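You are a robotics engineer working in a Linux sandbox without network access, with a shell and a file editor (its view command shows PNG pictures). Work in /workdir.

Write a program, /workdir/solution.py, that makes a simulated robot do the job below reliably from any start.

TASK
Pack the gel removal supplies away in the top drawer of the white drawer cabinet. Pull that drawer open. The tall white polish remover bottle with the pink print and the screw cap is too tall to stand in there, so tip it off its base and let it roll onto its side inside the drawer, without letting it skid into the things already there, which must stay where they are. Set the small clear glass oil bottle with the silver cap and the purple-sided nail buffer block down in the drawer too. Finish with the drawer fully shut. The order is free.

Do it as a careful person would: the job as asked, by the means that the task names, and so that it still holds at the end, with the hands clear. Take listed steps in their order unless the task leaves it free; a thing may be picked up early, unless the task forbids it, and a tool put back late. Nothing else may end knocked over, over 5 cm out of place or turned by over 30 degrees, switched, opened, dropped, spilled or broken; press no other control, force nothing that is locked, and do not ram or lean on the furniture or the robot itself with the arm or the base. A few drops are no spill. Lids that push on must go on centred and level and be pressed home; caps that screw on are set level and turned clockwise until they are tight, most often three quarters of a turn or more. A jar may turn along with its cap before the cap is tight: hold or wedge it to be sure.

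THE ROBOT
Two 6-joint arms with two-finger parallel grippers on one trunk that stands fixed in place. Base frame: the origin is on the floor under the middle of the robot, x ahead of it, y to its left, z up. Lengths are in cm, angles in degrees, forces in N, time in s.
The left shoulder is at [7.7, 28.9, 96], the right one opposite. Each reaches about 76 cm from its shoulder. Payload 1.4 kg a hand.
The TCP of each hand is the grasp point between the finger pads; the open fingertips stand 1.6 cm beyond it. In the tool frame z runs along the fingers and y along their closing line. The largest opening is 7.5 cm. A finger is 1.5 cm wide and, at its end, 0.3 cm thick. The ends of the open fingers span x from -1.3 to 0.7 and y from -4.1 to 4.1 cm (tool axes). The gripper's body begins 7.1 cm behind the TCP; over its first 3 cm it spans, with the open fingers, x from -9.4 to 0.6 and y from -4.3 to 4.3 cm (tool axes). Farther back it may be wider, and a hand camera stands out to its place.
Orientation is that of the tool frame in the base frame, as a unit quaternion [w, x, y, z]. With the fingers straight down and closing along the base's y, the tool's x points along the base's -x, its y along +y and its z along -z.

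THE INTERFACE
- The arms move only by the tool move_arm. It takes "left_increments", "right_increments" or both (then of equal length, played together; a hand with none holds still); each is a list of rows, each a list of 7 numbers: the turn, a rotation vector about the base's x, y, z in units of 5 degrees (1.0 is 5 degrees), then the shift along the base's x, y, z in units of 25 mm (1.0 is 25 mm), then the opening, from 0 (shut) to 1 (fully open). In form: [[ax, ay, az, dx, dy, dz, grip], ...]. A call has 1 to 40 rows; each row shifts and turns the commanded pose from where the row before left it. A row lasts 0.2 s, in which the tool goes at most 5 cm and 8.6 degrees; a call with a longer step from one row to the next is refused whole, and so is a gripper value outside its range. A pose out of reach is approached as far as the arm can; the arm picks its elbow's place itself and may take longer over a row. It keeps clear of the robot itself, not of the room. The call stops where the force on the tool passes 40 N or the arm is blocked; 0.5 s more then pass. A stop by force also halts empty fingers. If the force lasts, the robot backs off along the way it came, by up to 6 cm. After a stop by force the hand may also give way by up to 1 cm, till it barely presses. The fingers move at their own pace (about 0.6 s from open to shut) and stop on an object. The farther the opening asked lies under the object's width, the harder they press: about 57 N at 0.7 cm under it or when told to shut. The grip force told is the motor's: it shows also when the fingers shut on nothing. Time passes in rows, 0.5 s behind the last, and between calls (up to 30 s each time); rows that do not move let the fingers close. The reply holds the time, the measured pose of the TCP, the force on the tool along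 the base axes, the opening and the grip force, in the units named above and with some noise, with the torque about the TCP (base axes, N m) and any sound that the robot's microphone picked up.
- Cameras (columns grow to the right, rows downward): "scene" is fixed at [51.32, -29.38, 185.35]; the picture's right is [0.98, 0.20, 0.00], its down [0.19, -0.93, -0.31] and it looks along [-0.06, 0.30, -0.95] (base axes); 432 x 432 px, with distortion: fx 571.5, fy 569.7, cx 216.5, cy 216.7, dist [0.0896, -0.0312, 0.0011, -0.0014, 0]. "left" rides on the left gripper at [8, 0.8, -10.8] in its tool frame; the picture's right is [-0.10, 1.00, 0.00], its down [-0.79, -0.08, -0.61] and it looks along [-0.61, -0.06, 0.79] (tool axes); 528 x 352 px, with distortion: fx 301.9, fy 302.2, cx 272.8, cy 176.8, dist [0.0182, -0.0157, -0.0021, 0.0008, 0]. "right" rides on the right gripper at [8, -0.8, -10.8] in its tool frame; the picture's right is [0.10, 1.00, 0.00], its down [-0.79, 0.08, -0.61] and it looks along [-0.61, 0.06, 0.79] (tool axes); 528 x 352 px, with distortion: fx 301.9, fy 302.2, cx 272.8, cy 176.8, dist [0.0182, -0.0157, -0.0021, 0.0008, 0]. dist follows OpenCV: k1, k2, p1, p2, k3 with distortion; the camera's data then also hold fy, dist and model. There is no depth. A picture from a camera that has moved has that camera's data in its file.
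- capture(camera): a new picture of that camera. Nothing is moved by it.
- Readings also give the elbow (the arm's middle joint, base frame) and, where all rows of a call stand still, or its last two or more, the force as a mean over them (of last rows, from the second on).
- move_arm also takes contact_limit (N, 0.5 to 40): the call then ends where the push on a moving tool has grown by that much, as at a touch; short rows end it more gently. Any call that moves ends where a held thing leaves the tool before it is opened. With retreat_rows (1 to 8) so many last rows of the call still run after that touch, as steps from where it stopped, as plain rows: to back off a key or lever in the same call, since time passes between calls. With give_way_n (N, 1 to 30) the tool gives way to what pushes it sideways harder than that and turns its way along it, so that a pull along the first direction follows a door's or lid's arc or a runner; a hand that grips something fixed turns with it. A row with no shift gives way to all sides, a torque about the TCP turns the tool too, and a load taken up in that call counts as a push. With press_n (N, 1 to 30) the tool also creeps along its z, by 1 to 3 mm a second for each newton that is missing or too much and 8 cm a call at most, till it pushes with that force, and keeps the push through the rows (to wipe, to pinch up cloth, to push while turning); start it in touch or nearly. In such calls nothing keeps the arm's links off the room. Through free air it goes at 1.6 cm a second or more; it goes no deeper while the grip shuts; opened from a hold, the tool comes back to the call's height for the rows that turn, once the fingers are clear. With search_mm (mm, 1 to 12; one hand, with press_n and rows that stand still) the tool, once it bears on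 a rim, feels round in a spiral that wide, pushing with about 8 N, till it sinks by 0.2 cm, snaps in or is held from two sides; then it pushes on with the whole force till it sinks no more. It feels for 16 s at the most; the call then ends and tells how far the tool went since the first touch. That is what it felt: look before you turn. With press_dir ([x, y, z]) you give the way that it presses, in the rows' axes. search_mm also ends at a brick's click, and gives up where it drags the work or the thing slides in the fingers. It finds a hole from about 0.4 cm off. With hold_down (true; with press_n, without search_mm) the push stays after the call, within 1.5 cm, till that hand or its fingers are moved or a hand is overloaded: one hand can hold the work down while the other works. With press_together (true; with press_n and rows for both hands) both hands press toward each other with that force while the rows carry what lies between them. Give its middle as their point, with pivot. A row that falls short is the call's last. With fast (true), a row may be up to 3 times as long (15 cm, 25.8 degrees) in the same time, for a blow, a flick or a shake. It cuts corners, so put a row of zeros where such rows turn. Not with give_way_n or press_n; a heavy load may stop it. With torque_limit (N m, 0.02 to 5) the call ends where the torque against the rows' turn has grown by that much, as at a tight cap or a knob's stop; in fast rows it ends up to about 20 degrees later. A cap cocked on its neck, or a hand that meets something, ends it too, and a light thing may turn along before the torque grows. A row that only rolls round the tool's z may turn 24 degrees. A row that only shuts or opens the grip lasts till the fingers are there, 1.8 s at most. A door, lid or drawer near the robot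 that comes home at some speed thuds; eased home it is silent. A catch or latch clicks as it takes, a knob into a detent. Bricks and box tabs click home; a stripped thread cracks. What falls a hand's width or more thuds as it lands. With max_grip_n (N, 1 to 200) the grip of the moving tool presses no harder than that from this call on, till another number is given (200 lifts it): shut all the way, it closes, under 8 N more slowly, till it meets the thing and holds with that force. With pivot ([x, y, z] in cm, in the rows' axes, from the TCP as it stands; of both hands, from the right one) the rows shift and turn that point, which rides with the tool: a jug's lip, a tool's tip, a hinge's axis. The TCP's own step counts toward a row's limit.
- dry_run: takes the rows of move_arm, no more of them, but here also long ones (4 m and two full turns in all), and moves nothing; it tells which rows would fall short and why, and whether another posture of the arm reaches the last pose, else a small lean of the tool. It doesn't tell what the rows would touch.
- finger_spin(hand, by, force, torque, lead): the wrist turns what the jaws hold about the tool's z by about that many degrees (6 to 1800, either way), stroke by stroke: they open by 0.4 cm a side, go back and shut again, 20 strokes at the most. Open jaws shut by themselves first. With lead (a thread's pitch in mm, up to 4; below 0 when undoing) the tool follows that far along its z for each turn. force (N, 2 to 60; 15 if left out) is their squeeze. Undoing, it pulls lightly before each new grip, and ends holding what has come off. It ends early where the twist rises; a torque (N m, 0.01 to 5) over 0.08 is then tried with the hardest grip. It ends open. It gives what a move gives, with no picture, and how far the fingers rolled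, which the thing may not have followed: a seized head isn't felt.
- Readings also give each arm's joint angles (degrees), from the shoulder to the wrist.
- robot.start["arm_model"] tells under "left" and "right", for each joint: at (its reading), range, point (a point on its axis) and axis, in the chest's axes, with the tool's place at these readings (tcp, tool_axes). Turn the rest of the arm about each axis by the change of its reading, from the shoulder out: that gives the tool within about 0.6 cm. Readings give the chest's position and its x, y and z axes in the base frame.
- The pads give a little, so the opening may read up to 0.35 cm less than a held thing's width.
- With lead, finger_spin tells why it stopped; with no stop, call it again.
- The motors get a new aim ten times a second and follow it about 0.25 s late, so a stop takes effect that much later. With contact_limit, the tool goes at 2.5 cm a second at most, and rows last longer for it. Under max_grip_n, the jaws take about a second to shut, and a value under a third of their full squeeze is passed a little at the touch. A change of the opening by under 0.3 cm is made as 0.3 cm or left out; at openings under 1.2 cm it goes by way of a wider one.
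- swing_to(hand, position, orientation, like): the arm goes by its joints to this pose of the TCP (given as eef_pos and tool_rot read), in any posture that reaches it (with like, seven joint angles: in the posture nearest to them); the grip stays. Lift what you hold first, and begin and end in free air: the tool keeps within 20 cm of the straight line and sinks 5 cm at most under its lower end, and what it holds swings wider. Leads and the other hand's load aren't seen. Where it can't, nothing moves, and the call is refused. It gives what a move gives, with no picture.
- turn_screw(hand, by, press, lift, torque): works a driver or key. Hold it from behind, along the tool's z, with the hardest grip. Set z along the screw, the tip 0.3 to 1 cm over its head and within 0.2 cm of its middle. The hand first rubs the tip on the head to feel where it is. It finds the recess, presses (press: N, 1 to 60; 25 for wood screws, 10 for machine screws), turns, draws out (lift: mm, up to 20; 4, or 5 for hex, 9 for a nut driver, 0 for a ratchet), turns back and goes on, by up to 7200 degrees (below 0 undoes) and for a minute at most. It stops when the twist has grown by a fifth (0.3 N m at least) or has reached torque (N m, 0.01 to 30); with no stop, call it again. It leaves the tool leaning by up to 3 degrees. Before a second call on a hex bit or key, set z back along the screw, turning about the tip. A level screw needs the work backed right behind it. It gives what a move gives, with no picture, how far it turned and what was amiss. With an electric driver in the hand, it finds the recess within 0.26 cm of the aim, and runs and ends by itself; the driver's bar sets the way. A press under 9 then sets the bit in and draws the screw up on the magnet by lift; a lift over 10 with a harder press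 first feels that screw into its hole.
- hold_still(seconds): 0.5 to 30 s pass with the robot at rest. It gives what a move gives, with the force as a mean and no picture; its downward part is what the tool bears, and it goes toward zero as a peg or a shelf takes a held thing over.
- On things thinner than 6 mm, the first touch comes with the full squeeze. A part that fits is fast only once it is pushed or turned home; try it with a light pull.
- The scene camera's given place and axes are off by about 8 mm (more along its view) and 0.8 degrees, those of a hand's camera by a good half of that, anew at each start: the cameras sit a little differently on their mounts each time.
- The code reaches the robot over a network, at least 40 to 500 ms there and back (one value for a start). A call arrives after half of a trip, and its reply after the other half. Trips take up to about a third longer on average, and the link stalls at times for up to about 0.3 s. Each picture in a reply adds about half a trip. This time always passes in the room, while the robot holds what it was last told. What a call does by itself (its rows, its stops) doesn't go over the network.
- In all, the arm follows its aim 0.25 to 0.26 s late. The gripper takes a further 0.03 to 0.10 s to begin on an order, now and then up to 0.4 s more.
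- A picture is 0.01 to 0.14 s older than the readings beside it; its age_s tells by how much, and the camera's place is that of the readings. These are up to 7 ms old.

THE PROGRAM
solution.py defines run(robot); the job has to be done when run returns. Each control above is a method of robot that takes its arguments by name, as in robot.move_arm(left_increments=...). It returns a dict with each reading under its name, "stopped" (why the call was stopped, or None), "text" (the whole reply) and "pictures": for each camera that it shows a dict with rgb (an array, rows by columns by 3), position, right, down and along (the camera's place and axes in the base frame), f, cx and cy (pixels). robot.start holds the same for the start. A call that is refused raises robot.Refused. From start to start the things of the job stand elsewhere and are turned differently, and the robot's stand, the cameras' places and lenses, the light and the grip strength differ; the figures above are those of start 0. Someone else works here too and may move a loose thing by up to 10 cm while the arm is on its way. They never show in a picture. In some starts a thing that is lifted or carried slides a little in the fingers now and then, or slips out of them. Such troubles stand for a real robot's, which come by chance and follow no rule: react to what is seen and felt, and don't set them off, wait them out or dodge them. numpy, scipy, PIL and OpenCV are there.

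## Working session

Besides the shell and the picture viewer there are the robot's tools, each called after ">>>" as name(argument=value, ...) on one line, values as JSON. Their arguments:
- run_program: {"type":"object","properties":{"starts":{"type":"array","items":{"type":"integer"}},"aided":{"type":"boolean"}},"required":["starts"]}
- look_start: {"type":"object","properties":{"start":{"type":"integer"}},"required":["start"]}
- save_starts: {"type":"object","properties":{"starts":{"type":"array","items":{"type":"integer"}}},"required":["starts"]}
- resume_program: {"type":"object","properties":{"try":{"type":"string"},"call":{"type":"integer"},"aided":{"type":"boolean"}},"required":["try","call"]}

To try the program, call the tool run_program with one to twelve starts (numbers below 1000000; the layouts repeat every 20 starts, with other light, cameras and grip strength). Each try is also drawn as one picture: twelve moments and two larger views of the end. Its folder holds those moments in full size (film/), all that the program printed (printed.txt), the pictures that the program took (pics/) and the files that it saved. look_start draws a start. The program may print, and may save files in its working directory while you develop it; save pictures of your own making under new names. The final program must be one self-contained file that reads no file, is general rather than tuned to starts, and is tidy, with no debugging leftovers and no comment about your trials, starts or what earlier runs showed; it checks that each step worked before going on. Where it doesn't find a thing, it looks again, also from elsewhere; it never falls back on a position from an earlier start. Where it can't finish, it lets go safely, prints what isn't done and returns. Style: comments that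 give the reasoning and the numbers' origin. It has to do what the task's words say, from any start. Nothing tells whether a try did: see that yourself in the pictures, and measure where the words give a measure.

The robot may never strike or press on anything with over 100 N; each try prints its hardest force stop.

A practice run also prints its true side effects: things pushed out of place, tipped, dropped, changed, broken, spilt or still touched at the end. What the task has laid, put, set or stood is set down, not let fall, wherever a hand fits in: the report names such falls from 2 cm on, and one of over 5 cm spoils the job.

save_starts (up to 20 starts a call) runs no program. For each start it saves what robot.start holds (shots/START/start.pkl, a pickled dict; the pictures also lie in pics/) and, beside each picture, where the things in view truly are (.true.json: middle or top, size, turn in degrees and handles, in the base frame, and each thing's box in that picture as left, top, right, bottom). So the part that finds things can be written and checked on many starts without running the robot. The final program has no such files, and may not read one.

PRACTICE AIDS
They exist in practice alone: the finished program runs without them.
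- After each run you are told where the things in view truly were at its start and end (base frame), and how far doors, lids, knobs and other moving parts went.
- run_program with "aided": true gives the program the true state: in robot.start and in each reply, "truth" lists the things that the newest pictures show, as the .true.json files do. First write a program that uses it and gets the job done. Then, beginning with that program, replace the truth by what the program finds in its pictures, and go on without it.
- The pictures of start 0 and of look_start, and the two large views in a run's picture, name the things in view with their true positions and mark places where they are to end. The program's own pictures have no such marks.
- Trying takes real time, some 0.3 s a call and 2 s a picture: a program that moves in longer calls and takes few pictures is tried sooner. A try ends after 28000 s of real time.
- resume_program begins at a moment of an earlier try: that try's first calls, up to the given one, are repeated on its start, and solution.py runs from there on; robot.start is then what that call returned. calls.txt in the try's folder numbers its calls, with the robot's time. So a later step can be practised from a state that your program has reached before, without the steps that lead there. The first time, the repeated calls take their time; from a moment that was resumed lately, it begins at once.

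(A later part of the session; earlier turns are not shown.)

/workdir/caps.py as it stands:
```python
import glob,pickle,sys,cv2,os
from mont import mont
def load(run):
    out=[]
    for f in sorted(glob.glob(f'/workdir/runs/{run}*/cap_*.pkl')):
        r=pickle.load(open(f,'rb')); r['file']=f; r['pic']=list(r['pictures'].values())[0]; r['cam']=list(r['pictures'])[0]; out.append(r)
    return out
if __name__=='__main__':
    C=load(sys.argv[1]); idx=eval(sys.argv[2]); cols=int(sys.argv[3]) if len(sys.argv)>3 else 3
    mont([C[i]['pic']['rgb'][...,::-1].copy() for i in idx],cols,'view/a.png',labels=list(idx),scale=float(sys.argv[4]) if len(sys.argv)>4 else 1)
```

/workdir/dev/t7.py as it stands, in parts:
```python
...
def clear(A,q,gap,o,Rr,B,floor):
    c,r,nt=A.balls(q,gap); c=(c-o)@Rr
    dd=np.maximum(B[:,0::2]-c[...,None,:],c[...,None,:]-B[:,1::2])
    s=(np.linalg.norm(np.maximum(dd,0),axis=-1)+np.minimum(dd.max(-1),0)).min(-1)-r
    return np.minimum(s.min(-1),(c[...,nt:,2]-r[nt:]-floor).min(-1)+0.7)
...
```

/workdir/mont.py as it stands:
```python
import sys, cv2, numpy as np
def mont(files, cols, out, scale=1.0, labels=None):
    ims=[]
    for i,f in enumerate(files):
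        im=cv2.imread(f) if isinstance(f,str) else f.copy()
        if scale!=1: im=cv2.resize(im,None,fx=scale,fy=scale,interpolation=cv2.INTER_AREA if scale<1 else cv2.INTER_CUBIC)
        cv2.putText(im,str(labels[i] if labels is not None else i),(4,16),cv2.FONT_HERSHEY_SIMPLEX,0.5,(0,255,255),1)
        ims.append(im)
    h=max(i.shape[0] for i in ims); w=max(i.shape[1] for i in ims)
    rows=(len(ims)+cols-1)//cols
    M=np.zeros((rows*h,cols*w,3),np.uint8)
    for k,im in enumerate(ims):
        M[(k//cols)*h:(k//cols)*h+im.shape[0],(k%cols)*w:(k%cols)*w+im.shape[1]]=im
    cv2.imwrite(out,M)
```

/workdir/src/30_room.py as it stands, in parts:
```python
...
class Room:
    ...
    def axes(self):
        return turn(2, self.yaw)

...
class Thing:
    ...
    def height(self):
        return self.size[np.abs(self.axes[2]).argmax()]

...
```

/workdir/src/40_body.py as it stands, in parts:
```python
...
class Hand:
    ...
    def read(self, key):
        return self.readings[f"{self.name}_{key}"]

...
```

>>> run_program(starts=[0], aided=true)

```text
start 0: the program crashed; ended at 232 s after 109 calls; force stops 1, the hardest at 40 N; side effects: none; picture: runs/012_start0/film.png
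truly, at the start (base frame, cm): top drawer middle [83.5, -18.0, 58.9], slid to 0.0 (shut 0.0, open 41.5); polish remover bottle middle [56.3, 26.4, 82.6], turned 173.0 degrees; cuticle oil bottle middle [48.0, 26.7, 78.6], turned -90.0 degrees; nail buffer middle [43.4, 18.3, 76.6], turned -159.0 degrees; oil brush cap middle [48.0, 26.7, 80.2], turned -90.0 degrees; lid middle [56.3, 26.4, 88.7], turned 173.0 degrees; desk towel middle [69.9, 14.1, 76.3], its own corners [[64.6, 19.6, 76.1], [64.4, 19.1, 76.3], [64.6, 19.0, 76.5], [65.0, 19.4, 76.6]], 28% lying open; lint-free wipe middle [66.9, 26.1, 76.1], its own corners [[64.2, 29.9, 76.1], [63.6, 23.9, 76.2], [69.5, 22.4, 76.1], [70.1, 28.4, 76.2]], 100% lying open
truly, at the end (base frame, cm): top drawer middle [47.3, -18.0, 58.9], slid to 36.18 (shut 0.0, open 41.5); polish remover bottle middle [57.6, -12.9, 58.9], turned 86.0 degrees; top drawer inside top [55.9, -18.0, 56.6], turned -90.0 degrees; cuticle oil bottle middle [53.9, -24.6, 59.1], turned 180.0 degrees; oil brush cap middle [53.9, -24.6, 60.8], turned 180.0 degrees; lid middle [63.7, -13.3, 58.9], turned 86.0 degrees; nail buffer middle [44.9, -24.5, 57.2], turned -85.0 degrees; nail buffer middle [39.9, -24.5, 57.2], turned -96.0 degrees; nail brush middle [40.9, -14.0, 58.2], turned -82.0 degrees; hand towel middle [92.5, -14.5, 69.1], its own corners [[70.9, -1.9, 68.3], [71.0, -2.8, 68.9], [70.7, -3.2, 69.4], [72.5, -2.5, 70.0]], 26% lying open; lint-free wipe middle [68.5, 34.8, 76.1], its own corners [[64.7, 37.4, 76.1], [66.2, 31.5, 76.1], [72.2, 32.1, 76.1], [70.8, 38.0, 76.1]], 100% lying open; desk towel middle [69.9, 14.1, 76.3], its own corners [[64.6, 19.6, 76.1], [64.4, 19.1, 76.3], [64.6, 19.0, 76.5], [65.0, 19.4, 76.6]],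 28% lying open; lint-free wipe middle [66.9, 26.1, 76.1], its own corners [[64.2, 29.9, 76.1], [63.6, 23.9, 76.2], [69.5, 22.4, 76.1], [70.1, 28.4, 76.2]], 100% lying open; swatch stick middle [70.5, 50.3, 76.5], turned 86.0 degrees
truly, parts that move: top drawer slides from 0 (shut) to 415 (open) mm: 0 at the start, 0 to 363.4 on the way, 361.8 at the end; second drawer slides from 0 (shut) to 415 (open) mm: 0 at the start, 0 to 0 on the way, 0 at the end; third drawer slides from 0 (shut) to 415 (open) mm: 0 at the start, 0 to 0 on the way, 0 at the end; fourth drawer slides from 0 (shut) to 415 (open) mm: 0 at the start, 0 to 0 on the way, 0 at the end; sanding bit turns from 0 (shut) to 360 (open) degrees: 0 at the start, 0 to 0 on the way, 0 at the end
4.21  85.65] err [0.33 0.12 0.32] slack [-0.19 -0.11 -0.14] F [0.2, 0.7, 0.3] gap 7.48 0.1 
207.2 right at at [-21.6   36.27  78.76] err [-0.07  0.33  0.8 ] slack [ 0.12 -0.63 -1.78] F [1.3, 5.7, 3.8] gap 6.27 0.0 
210.9 right grip at [-20.99  36.27  78.67] err [0.54 0.33 0.71] slack [ 0.12 -0.63 -1.78] F [-4.7, -4.8, 1.8] gap 2.24 5.9 
212.8 right lifted at [-21.58  35.42  80.73] err [-0.05 -0.52 -2.23] slack [ 0.16 -0.26 -0.22] F [1.3, 0.4, -4.0] gap 2.24 5.4 
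put at [-1.83 -6.   57.2 ] 1.768425473260034 tool z [ 0.6   0.01 -0.8 ]
221.3 right above at [-2.12 -6.3  67.73] err [ 0.08 -0.41 -0.49] slack [0.1  0.03 0.12] F [6.6, 0.7, -3.1] gap 2.24 5.3 
   true [62.1, -24.4, 66.1] 1 thought [ 62.24 -24.42  65.71]
   true [44.8, -24.5, 57.2] 0 thought [ 62.24 -24.42  65.71]
   true [39.8, -24.5, 57.2] 0 thought [ 62.24 -24.42  65.71]
223.8 right near at [-2.09 -5.77 61.96] err [0.11 0.12 0.24] slack [ 0.02 -0.05 -0.05] F [-6.7, -0.9, 3.7] gap 2.24 5.6 
226.3 right touch at [-2.05 -6.02 58.85] err [ 0.15 -0.13 -0.37] slack [ 0.02 -0.05 -0.05] F [-7.4, -1.4, 3.9] gap 2.24 5.8 
227.8 right touch at [-1.77 -5.72 58.73] err [ 0.43  0.17 -0.49] slack [ 0.02 -0.05 -0.05] F [-1.5, -0.3, 1.4] gap 2.24 5.3 
229.3 right relaxed at [-0.54 -6.01 58.64] err [ 1.66 -0.12 -0.58] slack [ 0.12 -0.63 -1.78] F [-7.0, -0.2, 7.1] gap 2.24 5.8 
231.2 right released at [-0.43 -5.86 58.8 ] err [ 1.77  0.03 -0.42] slack [ 0.12 -0.63 -1.78] F [-1.8, 0.2, 1.2] gap 4.74 0.0 
Traceback (most recent call last):
  File "solution.py", line 901, in run
    j.carry(OIL); j.carry(BUFFER)
                  ~~~~~~~^^^^^^^^
  File "solution.py", line 871, in carry
    s.put(h,P,g.width[0])
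    ~~~~~^^^^^^^^^^^^^^^^
  File "solution.py", line 860, in put
    h.move(h.pose()[0]+9*UP,speed=7); s.update(h.name,'put_'+places.name[:3])
    ~~~~~~^^^^^^^^^^^^^^^^^^^^^^^^^^
  File "solution.py", line 497, in move
    if self.glide(p, R, speed) < within:
       ~~~~~~~~~~^^^^^^^^^^^^^
  File "solution.py", line 486, in glide
    raise Trouble(f"the {self.name} arm was stopped: {stopped}")
<run_path>.Trouble: the right arm was stopped: stopped in row 3 (right hand): the force on the tool passed its limit at 40 N (the readings are from after the stop); the commanded pose is now the measured one
```

```bash
cd /workdir && sed -n '1,200p' runs/012_start0/printed.txt | cut -c1-200 | grep -v '^ *File\|~~\|^    ' | sed -n '9,75p'; ls runs/012_start0/ | tr '\n' ' '
```

```text
50.1 right open at [-36.71   0.32  60.84] err [0.29 0.32 0.14] slack [-0.1   0.01 -0.14] F [1.1, -0.8, 0.8] gap 3.64 0.0 
pull 36.34 37.0
pull 36.34 contents [('nail brush', array([13.14,  4.  , 58.2 ]), [9.5, 3.6, 3.4], -82.0), ('nail buffer', array([17.14, -6.5 , 57.2 ]), [3.6, 2.6, 1.3], -85.0), ('nail buffer', array([12.14, -6.5 , 5
67.5 left standoff at [-11.48  42.11  92.11] err [ 0.12 -0.04  0.12] slack [0.   0.06 0.01] F [-4.8, 1.5, -1.1] gap 7.5 0.1 
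72.0 left at at [-7.57 44.37 84.37] err [ 0.13 -0.03  0.17] slack [ 0.09 -0.03  0.06] F [-0.9, -1.3, 1.3] gap 7.5 0.1 
75.1 left grip at [-7.29 44.34 84.39] err [ 0.41 -0.06  0.19] slack [ 0.09 -0.03  0.06] F [-1.2, 0.4, 0.4] gap 4.4 16.4 
77.1 left lifted at [-8.2  44.45 88.28] err [-0.5   0.05 -0.92] slack [ 0.44 -0.06  0.71] F [-2.1, -0.2, -4.4] gap 4.37 15.8 
put at [-15.34   7.5   63.35] 3.6236565205353704 tool z [ 0.4  -0.32 -0.86]
83.6 left above at [-15.2    7.66  73.81] err [ 0.04  0.56 -0.13] slack [ 0.41 -0.45  0.8 ] F [-5.7, 6.3, 0.2] gap 4.37 16.3 
   true [49.0, -9.2, 71.7] 1 thought [48.69 -9.91 72.23]
86.2 left near at [-15.3    6.94  67.68] err [-0.06 -0.16  0.24] slack [ 0.45 -0.34  0.63] F [-4.5, 5.2, 1.4] gap 4.37 16.1 
88.7 left touch at [-14.75   6.79  65.33] err [ 0.49 -0.31  0.39] slack [ 0.45 -0.34  0.63] F [3.9, -2.9, 1.1] gap 4.39 16.3 
90.2 left relaxed at [-14.72   6.78  65.36] err [ 0.52 -0.32  0.42] slack [ 0.09 -0.03  0.06] F [-1.0, -0.1, 0.0] gap 4.37 16.0 
91.7 left released at [-14.72   6.78  65.36] err [ 0.52 -0.32  0.42] slack [ 0.09 -0.03  0.06] F [-3.1, 2.9, 1.3] gap 6.77 0.1 
now at [-14.6   7.8  63.3]
tip right [ 0.64  0.   -0.77]
109.2 right pretip at [-20.     7.77  68.26] err [ 0.04 -0.03 -0.08] slack [ 0.   -0.06  0.05] F [-2.9, -0.9, 3.4] gap 1.7 0.1 
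115.2 right tipped at [-10.88   7.81  68.38] err [0.16 0.01 0.04] slack [ 0.   -0.06  0.05] F [-4.9, -1.5, 2.4] gap 1.7 0.0 ['heard: thud']
bottle [-14.6   7.8  63.3] -> [-6.6  5.1 58.9] axis [ 1.   -0.07  0.  ]
126.5 left standoff at [-16.07  44.7   88.  ] err [-0.07  0.    0.  ] slack [ 0.01 -0.1   0.07] F [-8.4, 1.4, -0.6] gap 7.46 0.1 
131.0 left at at [-16.06  44.64  78.93] err [-0.06 -0.06 -0.07] slack [-0.03 -0.1   0.02] F [0.7, 0.2, 2.7] gap 7.0 0.0 
134.7 left grip at [-16.24  44.65  78.57] err [-0.24 -0.05 -0.43] slack [-0.03 -0.1   0.02] F [-4.0, 0.8, 0.6] gap 3.49 15.7 
136.8 left lifted at [-16.29  44.83  83.51] err [-0.29  0.13 -0.49] slack [ 0.17 -0.19  0.36] F [-1.0, -0.2, -2.9] gap 3.49 15.4 
put at [-22.   27.7  79.6] 3.958141830439854 tool z [ 0.    0.01 -1.  ]
141.9 left above at [-22.31  28.18  87.38] err [-0.26  0.24 -0.19] slack [ 0.35 -0.36  0.49] F [-2.5, 2.7, -3.4] gap 3.49 15.9 
   true [41.9, 10.2, 87.1] 1 thought [41.75  9.93 88.41]
145.9 left near at [-22.16  28.12  80.73] err [-0.11  0.18 -0.34] slack [ 0.17 -0.17  0.46] F [0.0, 0.2, -2.0] gap 3.49 16.1 
148.1 left touch at [-21.96  27.74  78.86] err [ 0.09 -0.2   0.29] slack [ 0.17 -0.17  0.46] F [-1.3, 0.1, 3.2] gap 3.49 15.7 
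149.6 left relaxed at [-21.98  27.75  78.91] err [ 0.07 -0.19  0.34] slack [-0.03 -0.1   0.02] F [-2.1, 1.3, 0.0] gap 3.49 15.6 
151.1 left released at [-21.99  27.74  78.91] err [ 0.06 -0.2   0.34] slack [-0.03 -0.1   0.02] F [-2.0, 0.8, -0.2] gap 5.49 0.0 
now at [-21.8  27.8  79.6]
162.9 right standoff at [-21.74  24.66  87.55] err [ 0.22 -0.07  0.09] slack [-0.11 -0.06 -0.08] F [-11.4, -10.3, -2.3] gap 7.48 0.0 
167.5 right at at [-21.76  27.81  79.13] err [0.04 0.01 0.13] slack [-0.06 -0.06 -0.13] F [-5.4, -7.0, 0.0] gap 6.99 0.0 
171.2 right grip at [-21.71  27.95  78.77] err [ 0.09  0.15 -0.23] slack [-0.06 -0.06 -0.13] F [2.4, 2.2, 0.1] gap 3.49 17.7 
173.2 right lifted at [-21.86  27.39  83.08] err [-0.06 -0.41 -0.92] slack [-0.01  0.22  0.51] F [0.0, 0.8, -3.1] gap 3.49 17.6 
put at [-10.83  -7.5   60.15] 3.7569561874186905 tool z [ 0.01  0.34 -0.94]
179.9 right above at [-11.11  -7.24  68.57] err [-0.36  0.11  0.25] slack [0.24 0.15 0.34] F [1.7, 1.8, -0.2] gap 3.49 17.4 
   true [52.9, -24.5, 68.9] 2 thought [ 52.81 -25.4   69.4 ]
182.6 right near at [-10.76  -7.38  61.99] err [-0.01 -0.03  0.17] slack [0.25 0.17 0.22] F [-4.3, -0.3, 2.6] gap 3.49 17.8 
185.1 right touch at [-10.75  -7.1   58.98] err [-0.    0.25 -0.34] slack [0.25 0.17 0.22] F [-5.8, -0.6, 2.7] gap 3.49 17.5 
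186.7 right touch at [-10.22  -7.18  58.82] err [ 0.53  0.17 -0.5 ] slack [0.25 0.17 0.22] F [5.3, 0.3, 1.3] gap 3.49 17.6 
188.2 right relaxed at [-10.24  -7.2   58.85] err [ 0.51  0.15 -0.47] slack [-0.06 -0.06 -0.13] F [-5.3, -0.9, 1.9] gap 3.49 17.7 
190.0 right released at [-10.23  -7.17  58.87] err [ 0.52  0.18 -0.45] slack [-0.06 -0.06 -0.13] F [0.7, 0.0, -1.1] gap 5.47 0.0 
now at [-10.3  -6.6  60.1]
199.1 right standoff at [-26.02  34.21  85.65] err [0.33 0.12 0.32] slack [-0.19 -0.11 -0.14] F [0.2, 0.7, 0.3] gap 7.48 0.1 
207.2 right at at [-21.6   36.27  78.76] err [-0.07  0.33  0.8 ] slack [ 0.12 -0.63 -1.78] F [1.3, 5.7, 3.8] gap 6.27 0.0 
210.9 right grip at [-20.99  36.27  78.67] err [0.54 0.33 0.71] slack [ 0.12 -0.63 -1.78] F [-4.7, -4.8, 1.8] gap 2.24 5.9 
212.8 right lifted at [-21.58  35.42  80.73] err [-0.05 -0.52 -2.23] slack [ 0.16 -0.26 -0.22] F [1.3, 0.4, -4.0] gap 2.24 5.4 
put at [-1.83 -6.   57.2 ] 1.768425473260034 tool z [ 0.6   0.01 -0.8 ]
221.3 right above at [-2.12 -6.3  67.73] err [ 0.08 -0.41 -0.49] slack [0.1  0.03 0.12] F [6.6, 0.7, -3.1] gap 2.24 5.3 
   true [62.1, -24.4, 66.1] 1 thought [ 62.24 -24.42  65.71]
   true [44.8, -24.5, 57.2] 0 thought [ 62.24 -24.42  65.71]
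   true [39.8, -24.5, 57.2] 0 thought [ 62.24 -24.42  65.71]
223.8 right near at [-2.09 -5.77 61.96] err [0.11 0.12 0.24] slack [ 0.02 -0.05 -0.05] F [-6.7, -0.9, 3.7] gap 2.24 5.6 
226.3 right touch at [-2.05 -6.02 58.85] err [ 0.15 -0.13 -0.37] slack [ 0.02 -0.05 -0.05] F [-7.4, -1.4, 3.9] gap 2.24 5.8 
227.8 right touch at [-1.77 -5.72 58.73] err [ 0.43  0.17 -0.49] slack [ 0.02 -0.05 -0.05] F [-1.5, -0.3, 1.4] gap 2.24 5.3 
229.3 right relaxed at [-0.54 -6.01 58.64] err [ 1.66 -0.12 -0.58] slack [ 0.12 -0.63 -1.78] F [-7.0, -0.2, 7.1] gap 2.24 5.8 
231.2 right released at [-0.43 -5.86 58.8 ] err [ 1.77  0.03 -0.42] slack [ 0.12 -0.63 -1.78] F [-1.8, 0.2, 1.2] gap 4.74 0.0 
Traceback (most recent call last):
<run_path>.Trouble: the right arm was stopped: stopped in row 3 (right hand): the force on the tool passed its limit at 40 N (the readings are from after the stop); the commanded pose is now the measu
calls.txt cap_00_scene_init.pkl cap_01_scene_parked.pkl cap_02_left_cab.pkl cap_03_left_desk1.pkl cap_04_left_desk2.pkl cap_05_right_cab.pkl cap_06_right_prehandle.pkl cap_07_scene_pulled.pkl cap_08_right_drawer.pkl cap_09_left_pre_pol.pkl cap_10_left_pre2_pol.pkl cap_11_left_held_pol.pkl cap_12_left_carried_pol.pkl cap_13_left_put_pol.pkl cap_14_right_pretip0.pkl cap_15_right_pretip.pkl cap_16_right_tipped.pkl cap_17_right_lying.pkl cap_18_left_pre_oil.pkl cap_19_left_pre2_oil.pkl cap_20_left_held_oil.pkl cap_21_left_carried_oil.pkl cap_22_left_put_oil.pkl cap_23_right_pre_oil.pkl cap_24_right_pre2_oil.pkl cap_25_right_held_oil.pkl cap_26_right_carried_oil.pkl cap_27_right_put_oil.pkl cap_28_right_pre_nai.pkl cap_29_right_pre2_nai.pkl cap_30_right_held_nai.pkl cap_31_right_carried_nai.pkl film film.png pics printed.txt solution.py 
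```

View /workdir/runs/012_start0/film.png

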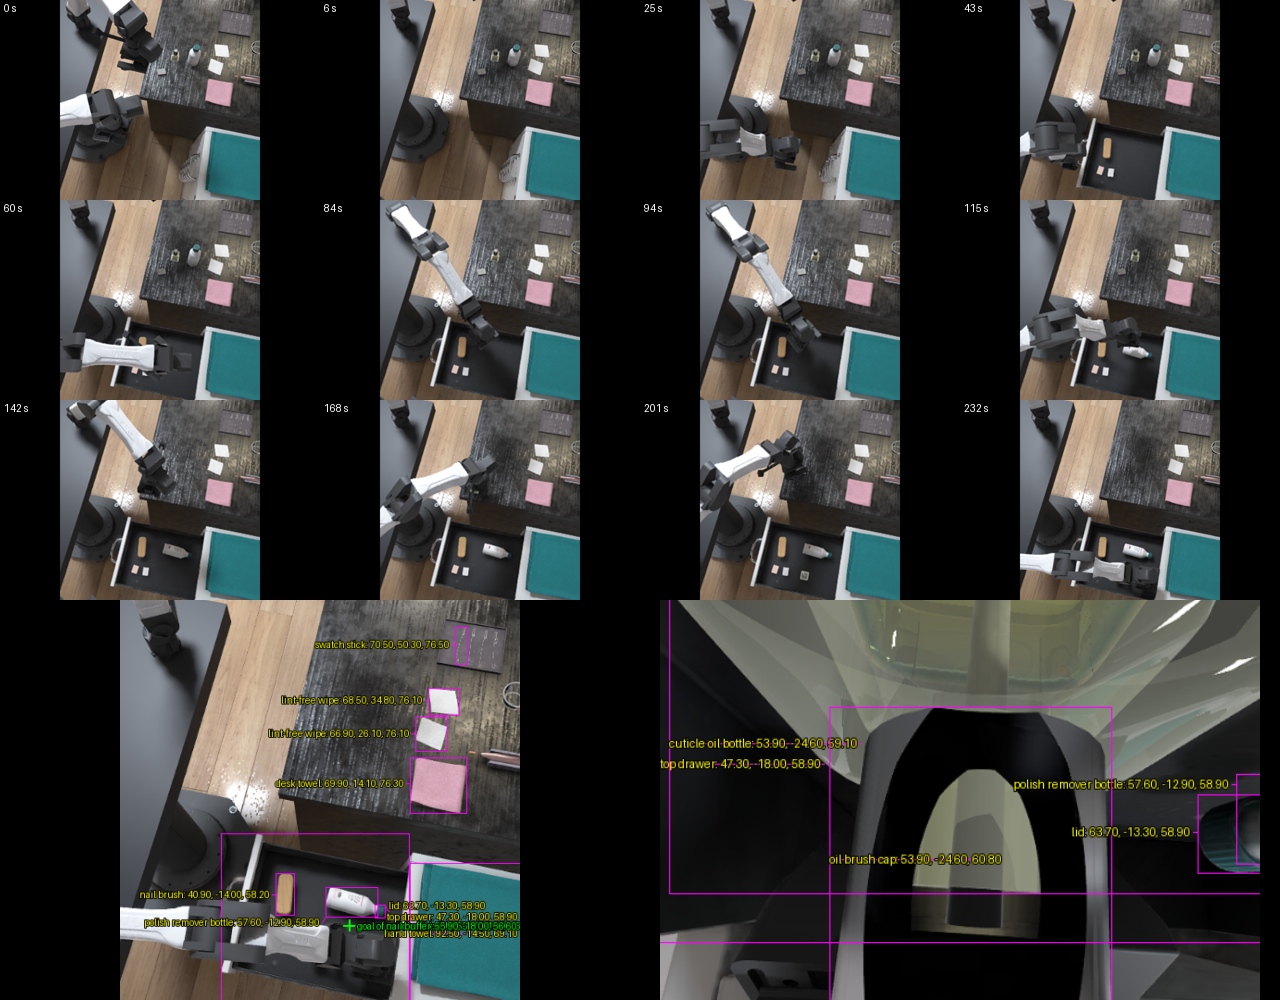

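```bash
cd /workdir && python3 caps.py 012 '[3,4,9,11,15,17,18,19,20,27,28,30]' 3 1
```

```text
(no output)
```

View /workdir/view/a.png

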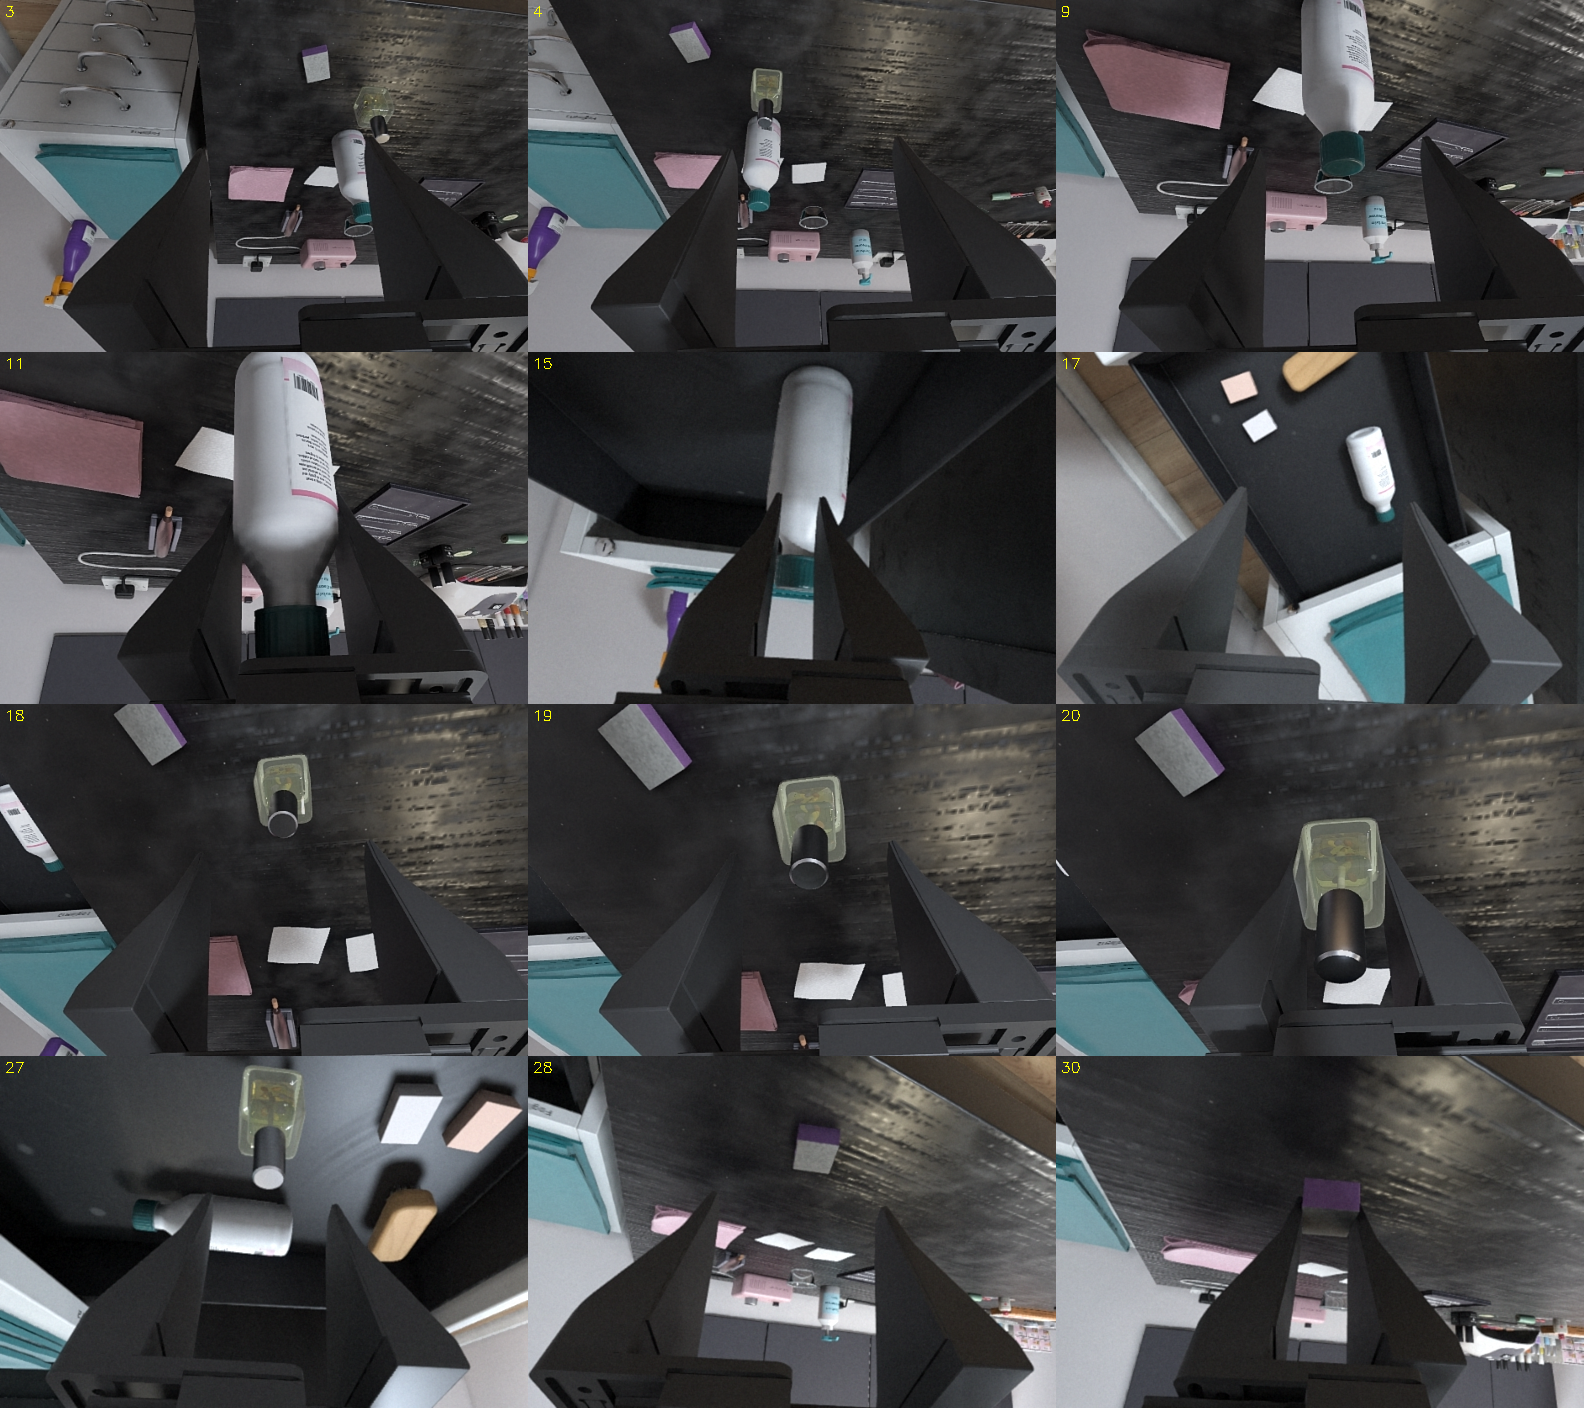

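```bash
cd /workdir
cat > src/15_camera.py <<'E'
class View:
    """A picture with its camera: where points show, and what pixels look at."""

    def __init__(self, picture):
        self.rgb = np.asarray(picture["rgb"])
        self.eye = np.array(picture["position"], float)
        self.axes = Rotation.from_matrix(np.c_[picture["right"], picture["down"], picture["along"]]).as_matrix()
        self.focal = np.array([picture["f"], picture.get("fy", picture["f"])], float)
        self.middle = np.array([picture["cx"], picture["cy"]], float)
        self.dist = np.array(picture.get("dist", np.zeros(5)), float)
        self.clear = np.ones(self.rgb.shape[:2], bool)      # False where the own fingers hide the room

    def moved(self, R, about, shift=0.0):
        """The same picture, had the camera been turned about a point and shifted."""
        view = copy.copy(self)
        view.eye, view.axes = about + R @ (self.eye - about) + shift, R @ self.axes
        return view

    def project(self, points):
        """Pixels of points; those behind the camera or far to its side land well outside the picture."""
        local = (np.asarray(points, float) - self.eye) @ self.axes
        x, y = np.moveaxis(np.clip(local[..., :2] / np.maximum(local[..., 2:], 1e-3), -1.3, 1.3), -1, 0)
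        k1, k2, p1, p2, k3 = self.dist
        r2 = np.minimum(x * x + y * y, 1.5)
        gain = 1 + r2 * (k1 + r2 * (k2 + r2 * k3))
        bent = [x * gain + 2 * p1 * x * y + p2 * (r2 + 2 * x * x), y * gain + p1 * (r2 + 2 * y * y) + 2 * p2 * x * y]
        return np.stack(bent, -1) * self.focal + self.middle

    def at_height(self, pixels, z):
        """Where the pixels' rays come down to a height."""
        pixels = np.asarray(pixels, float)
        flat = ((pixels - self.middle) / self.focal).reshape(-1, 1, 2)
        flat = cv2.undistortPoints(flat, np.eye(3), self.dist).reshape(pixels.shape)
        ray = np.concatenate([flat, np.ones_like(flat[..., :1])], -1) @ self.axes.T
        return self.eye + ray * (z - self.eye[2]) / np.minimum(ray[..., 2:], -1e-3)

    def sample(self, image, pixels):
        """Interpolated values of an image at pixels, 0 outside."""
        flat = np.reshape(pixels, (-1, 2))
        return map_coordinates(image, flat[:, ::-1].T, order=1, output=float).reshape(np.shape(pixels)[:-1])

    def shows(self, pixels):
        return self.sample(self.clear.view(np.uint8), pixels) > 0.99

    def hide(self, points, margin):
        """Mark a convex body's outline, widened by so many pixels, as not showing the room."""
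        mask = np.zeros(self.clear.shape, np.uint8)
        hull = cv2.convexHull(self.project(points).round().astype(np.int32))
        cv2.fillConvexPoly(mask, hull, 1)
        cv2.polylines(mask, [hull], True, 1, 2 * margin + 1)
        self.clear = self.clear & (mask == 0)


E
python3 - <<'E'
import sys; sys.path[:0]=['dev','.']
exec(open('src/10_geometry.py').read()+open('src/15_camera.py').read())
from caps import load; from mont import mont
C=load('012'); ims=[]
def fingers(gap):
    out=[]
    for s in (-1,1):
        y=s*gap/2
        out.append([(x,y+s*t,z) for x,z,th in ((-1.3,1.6,.3),(0.7,1.6,.3),(0.7,-5.2,2.6),(-9.4,-5.2,2.6),(-6,-3.7,1.8),(0.7,-7.1,2.6),(-9.4,-7.1,2.6)) for t in (0,th)])
    out.append([(x,y,z) for x in (-9.4,0.6) for y in (-4.3,4.3) for z in (-7.1,-8)])
    return out
for i in (2,5,6,15,17,30):
    c=C[i]; v=View(c['pic']); n=c['cam']; w,x,y,z=c[n+'_tool_rot']; R=Rotation.from_quat([x,y,z,w]).as_matrix(); p=np.array(c[n+'_eef_pos'])
    im=cv2.convertScaleAbs(v.rgb[...,::-1],alpha=1.7)
    for f in fingers(c[n+'_finger_gap']):
        px=v.project(p+np.array(f)@R.T); cv2.polylines(im,[cv2.convexHull(px.round().astype(np.int32))],True,(0,0,255),1)
        for q in px: cv2.circle(im,tuple(q.round().astype(int)),2,(0,255,0),-1)
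    ims.append(im)
mont(ims,3,'view/a.png')
E
```

```text
(no output)
```

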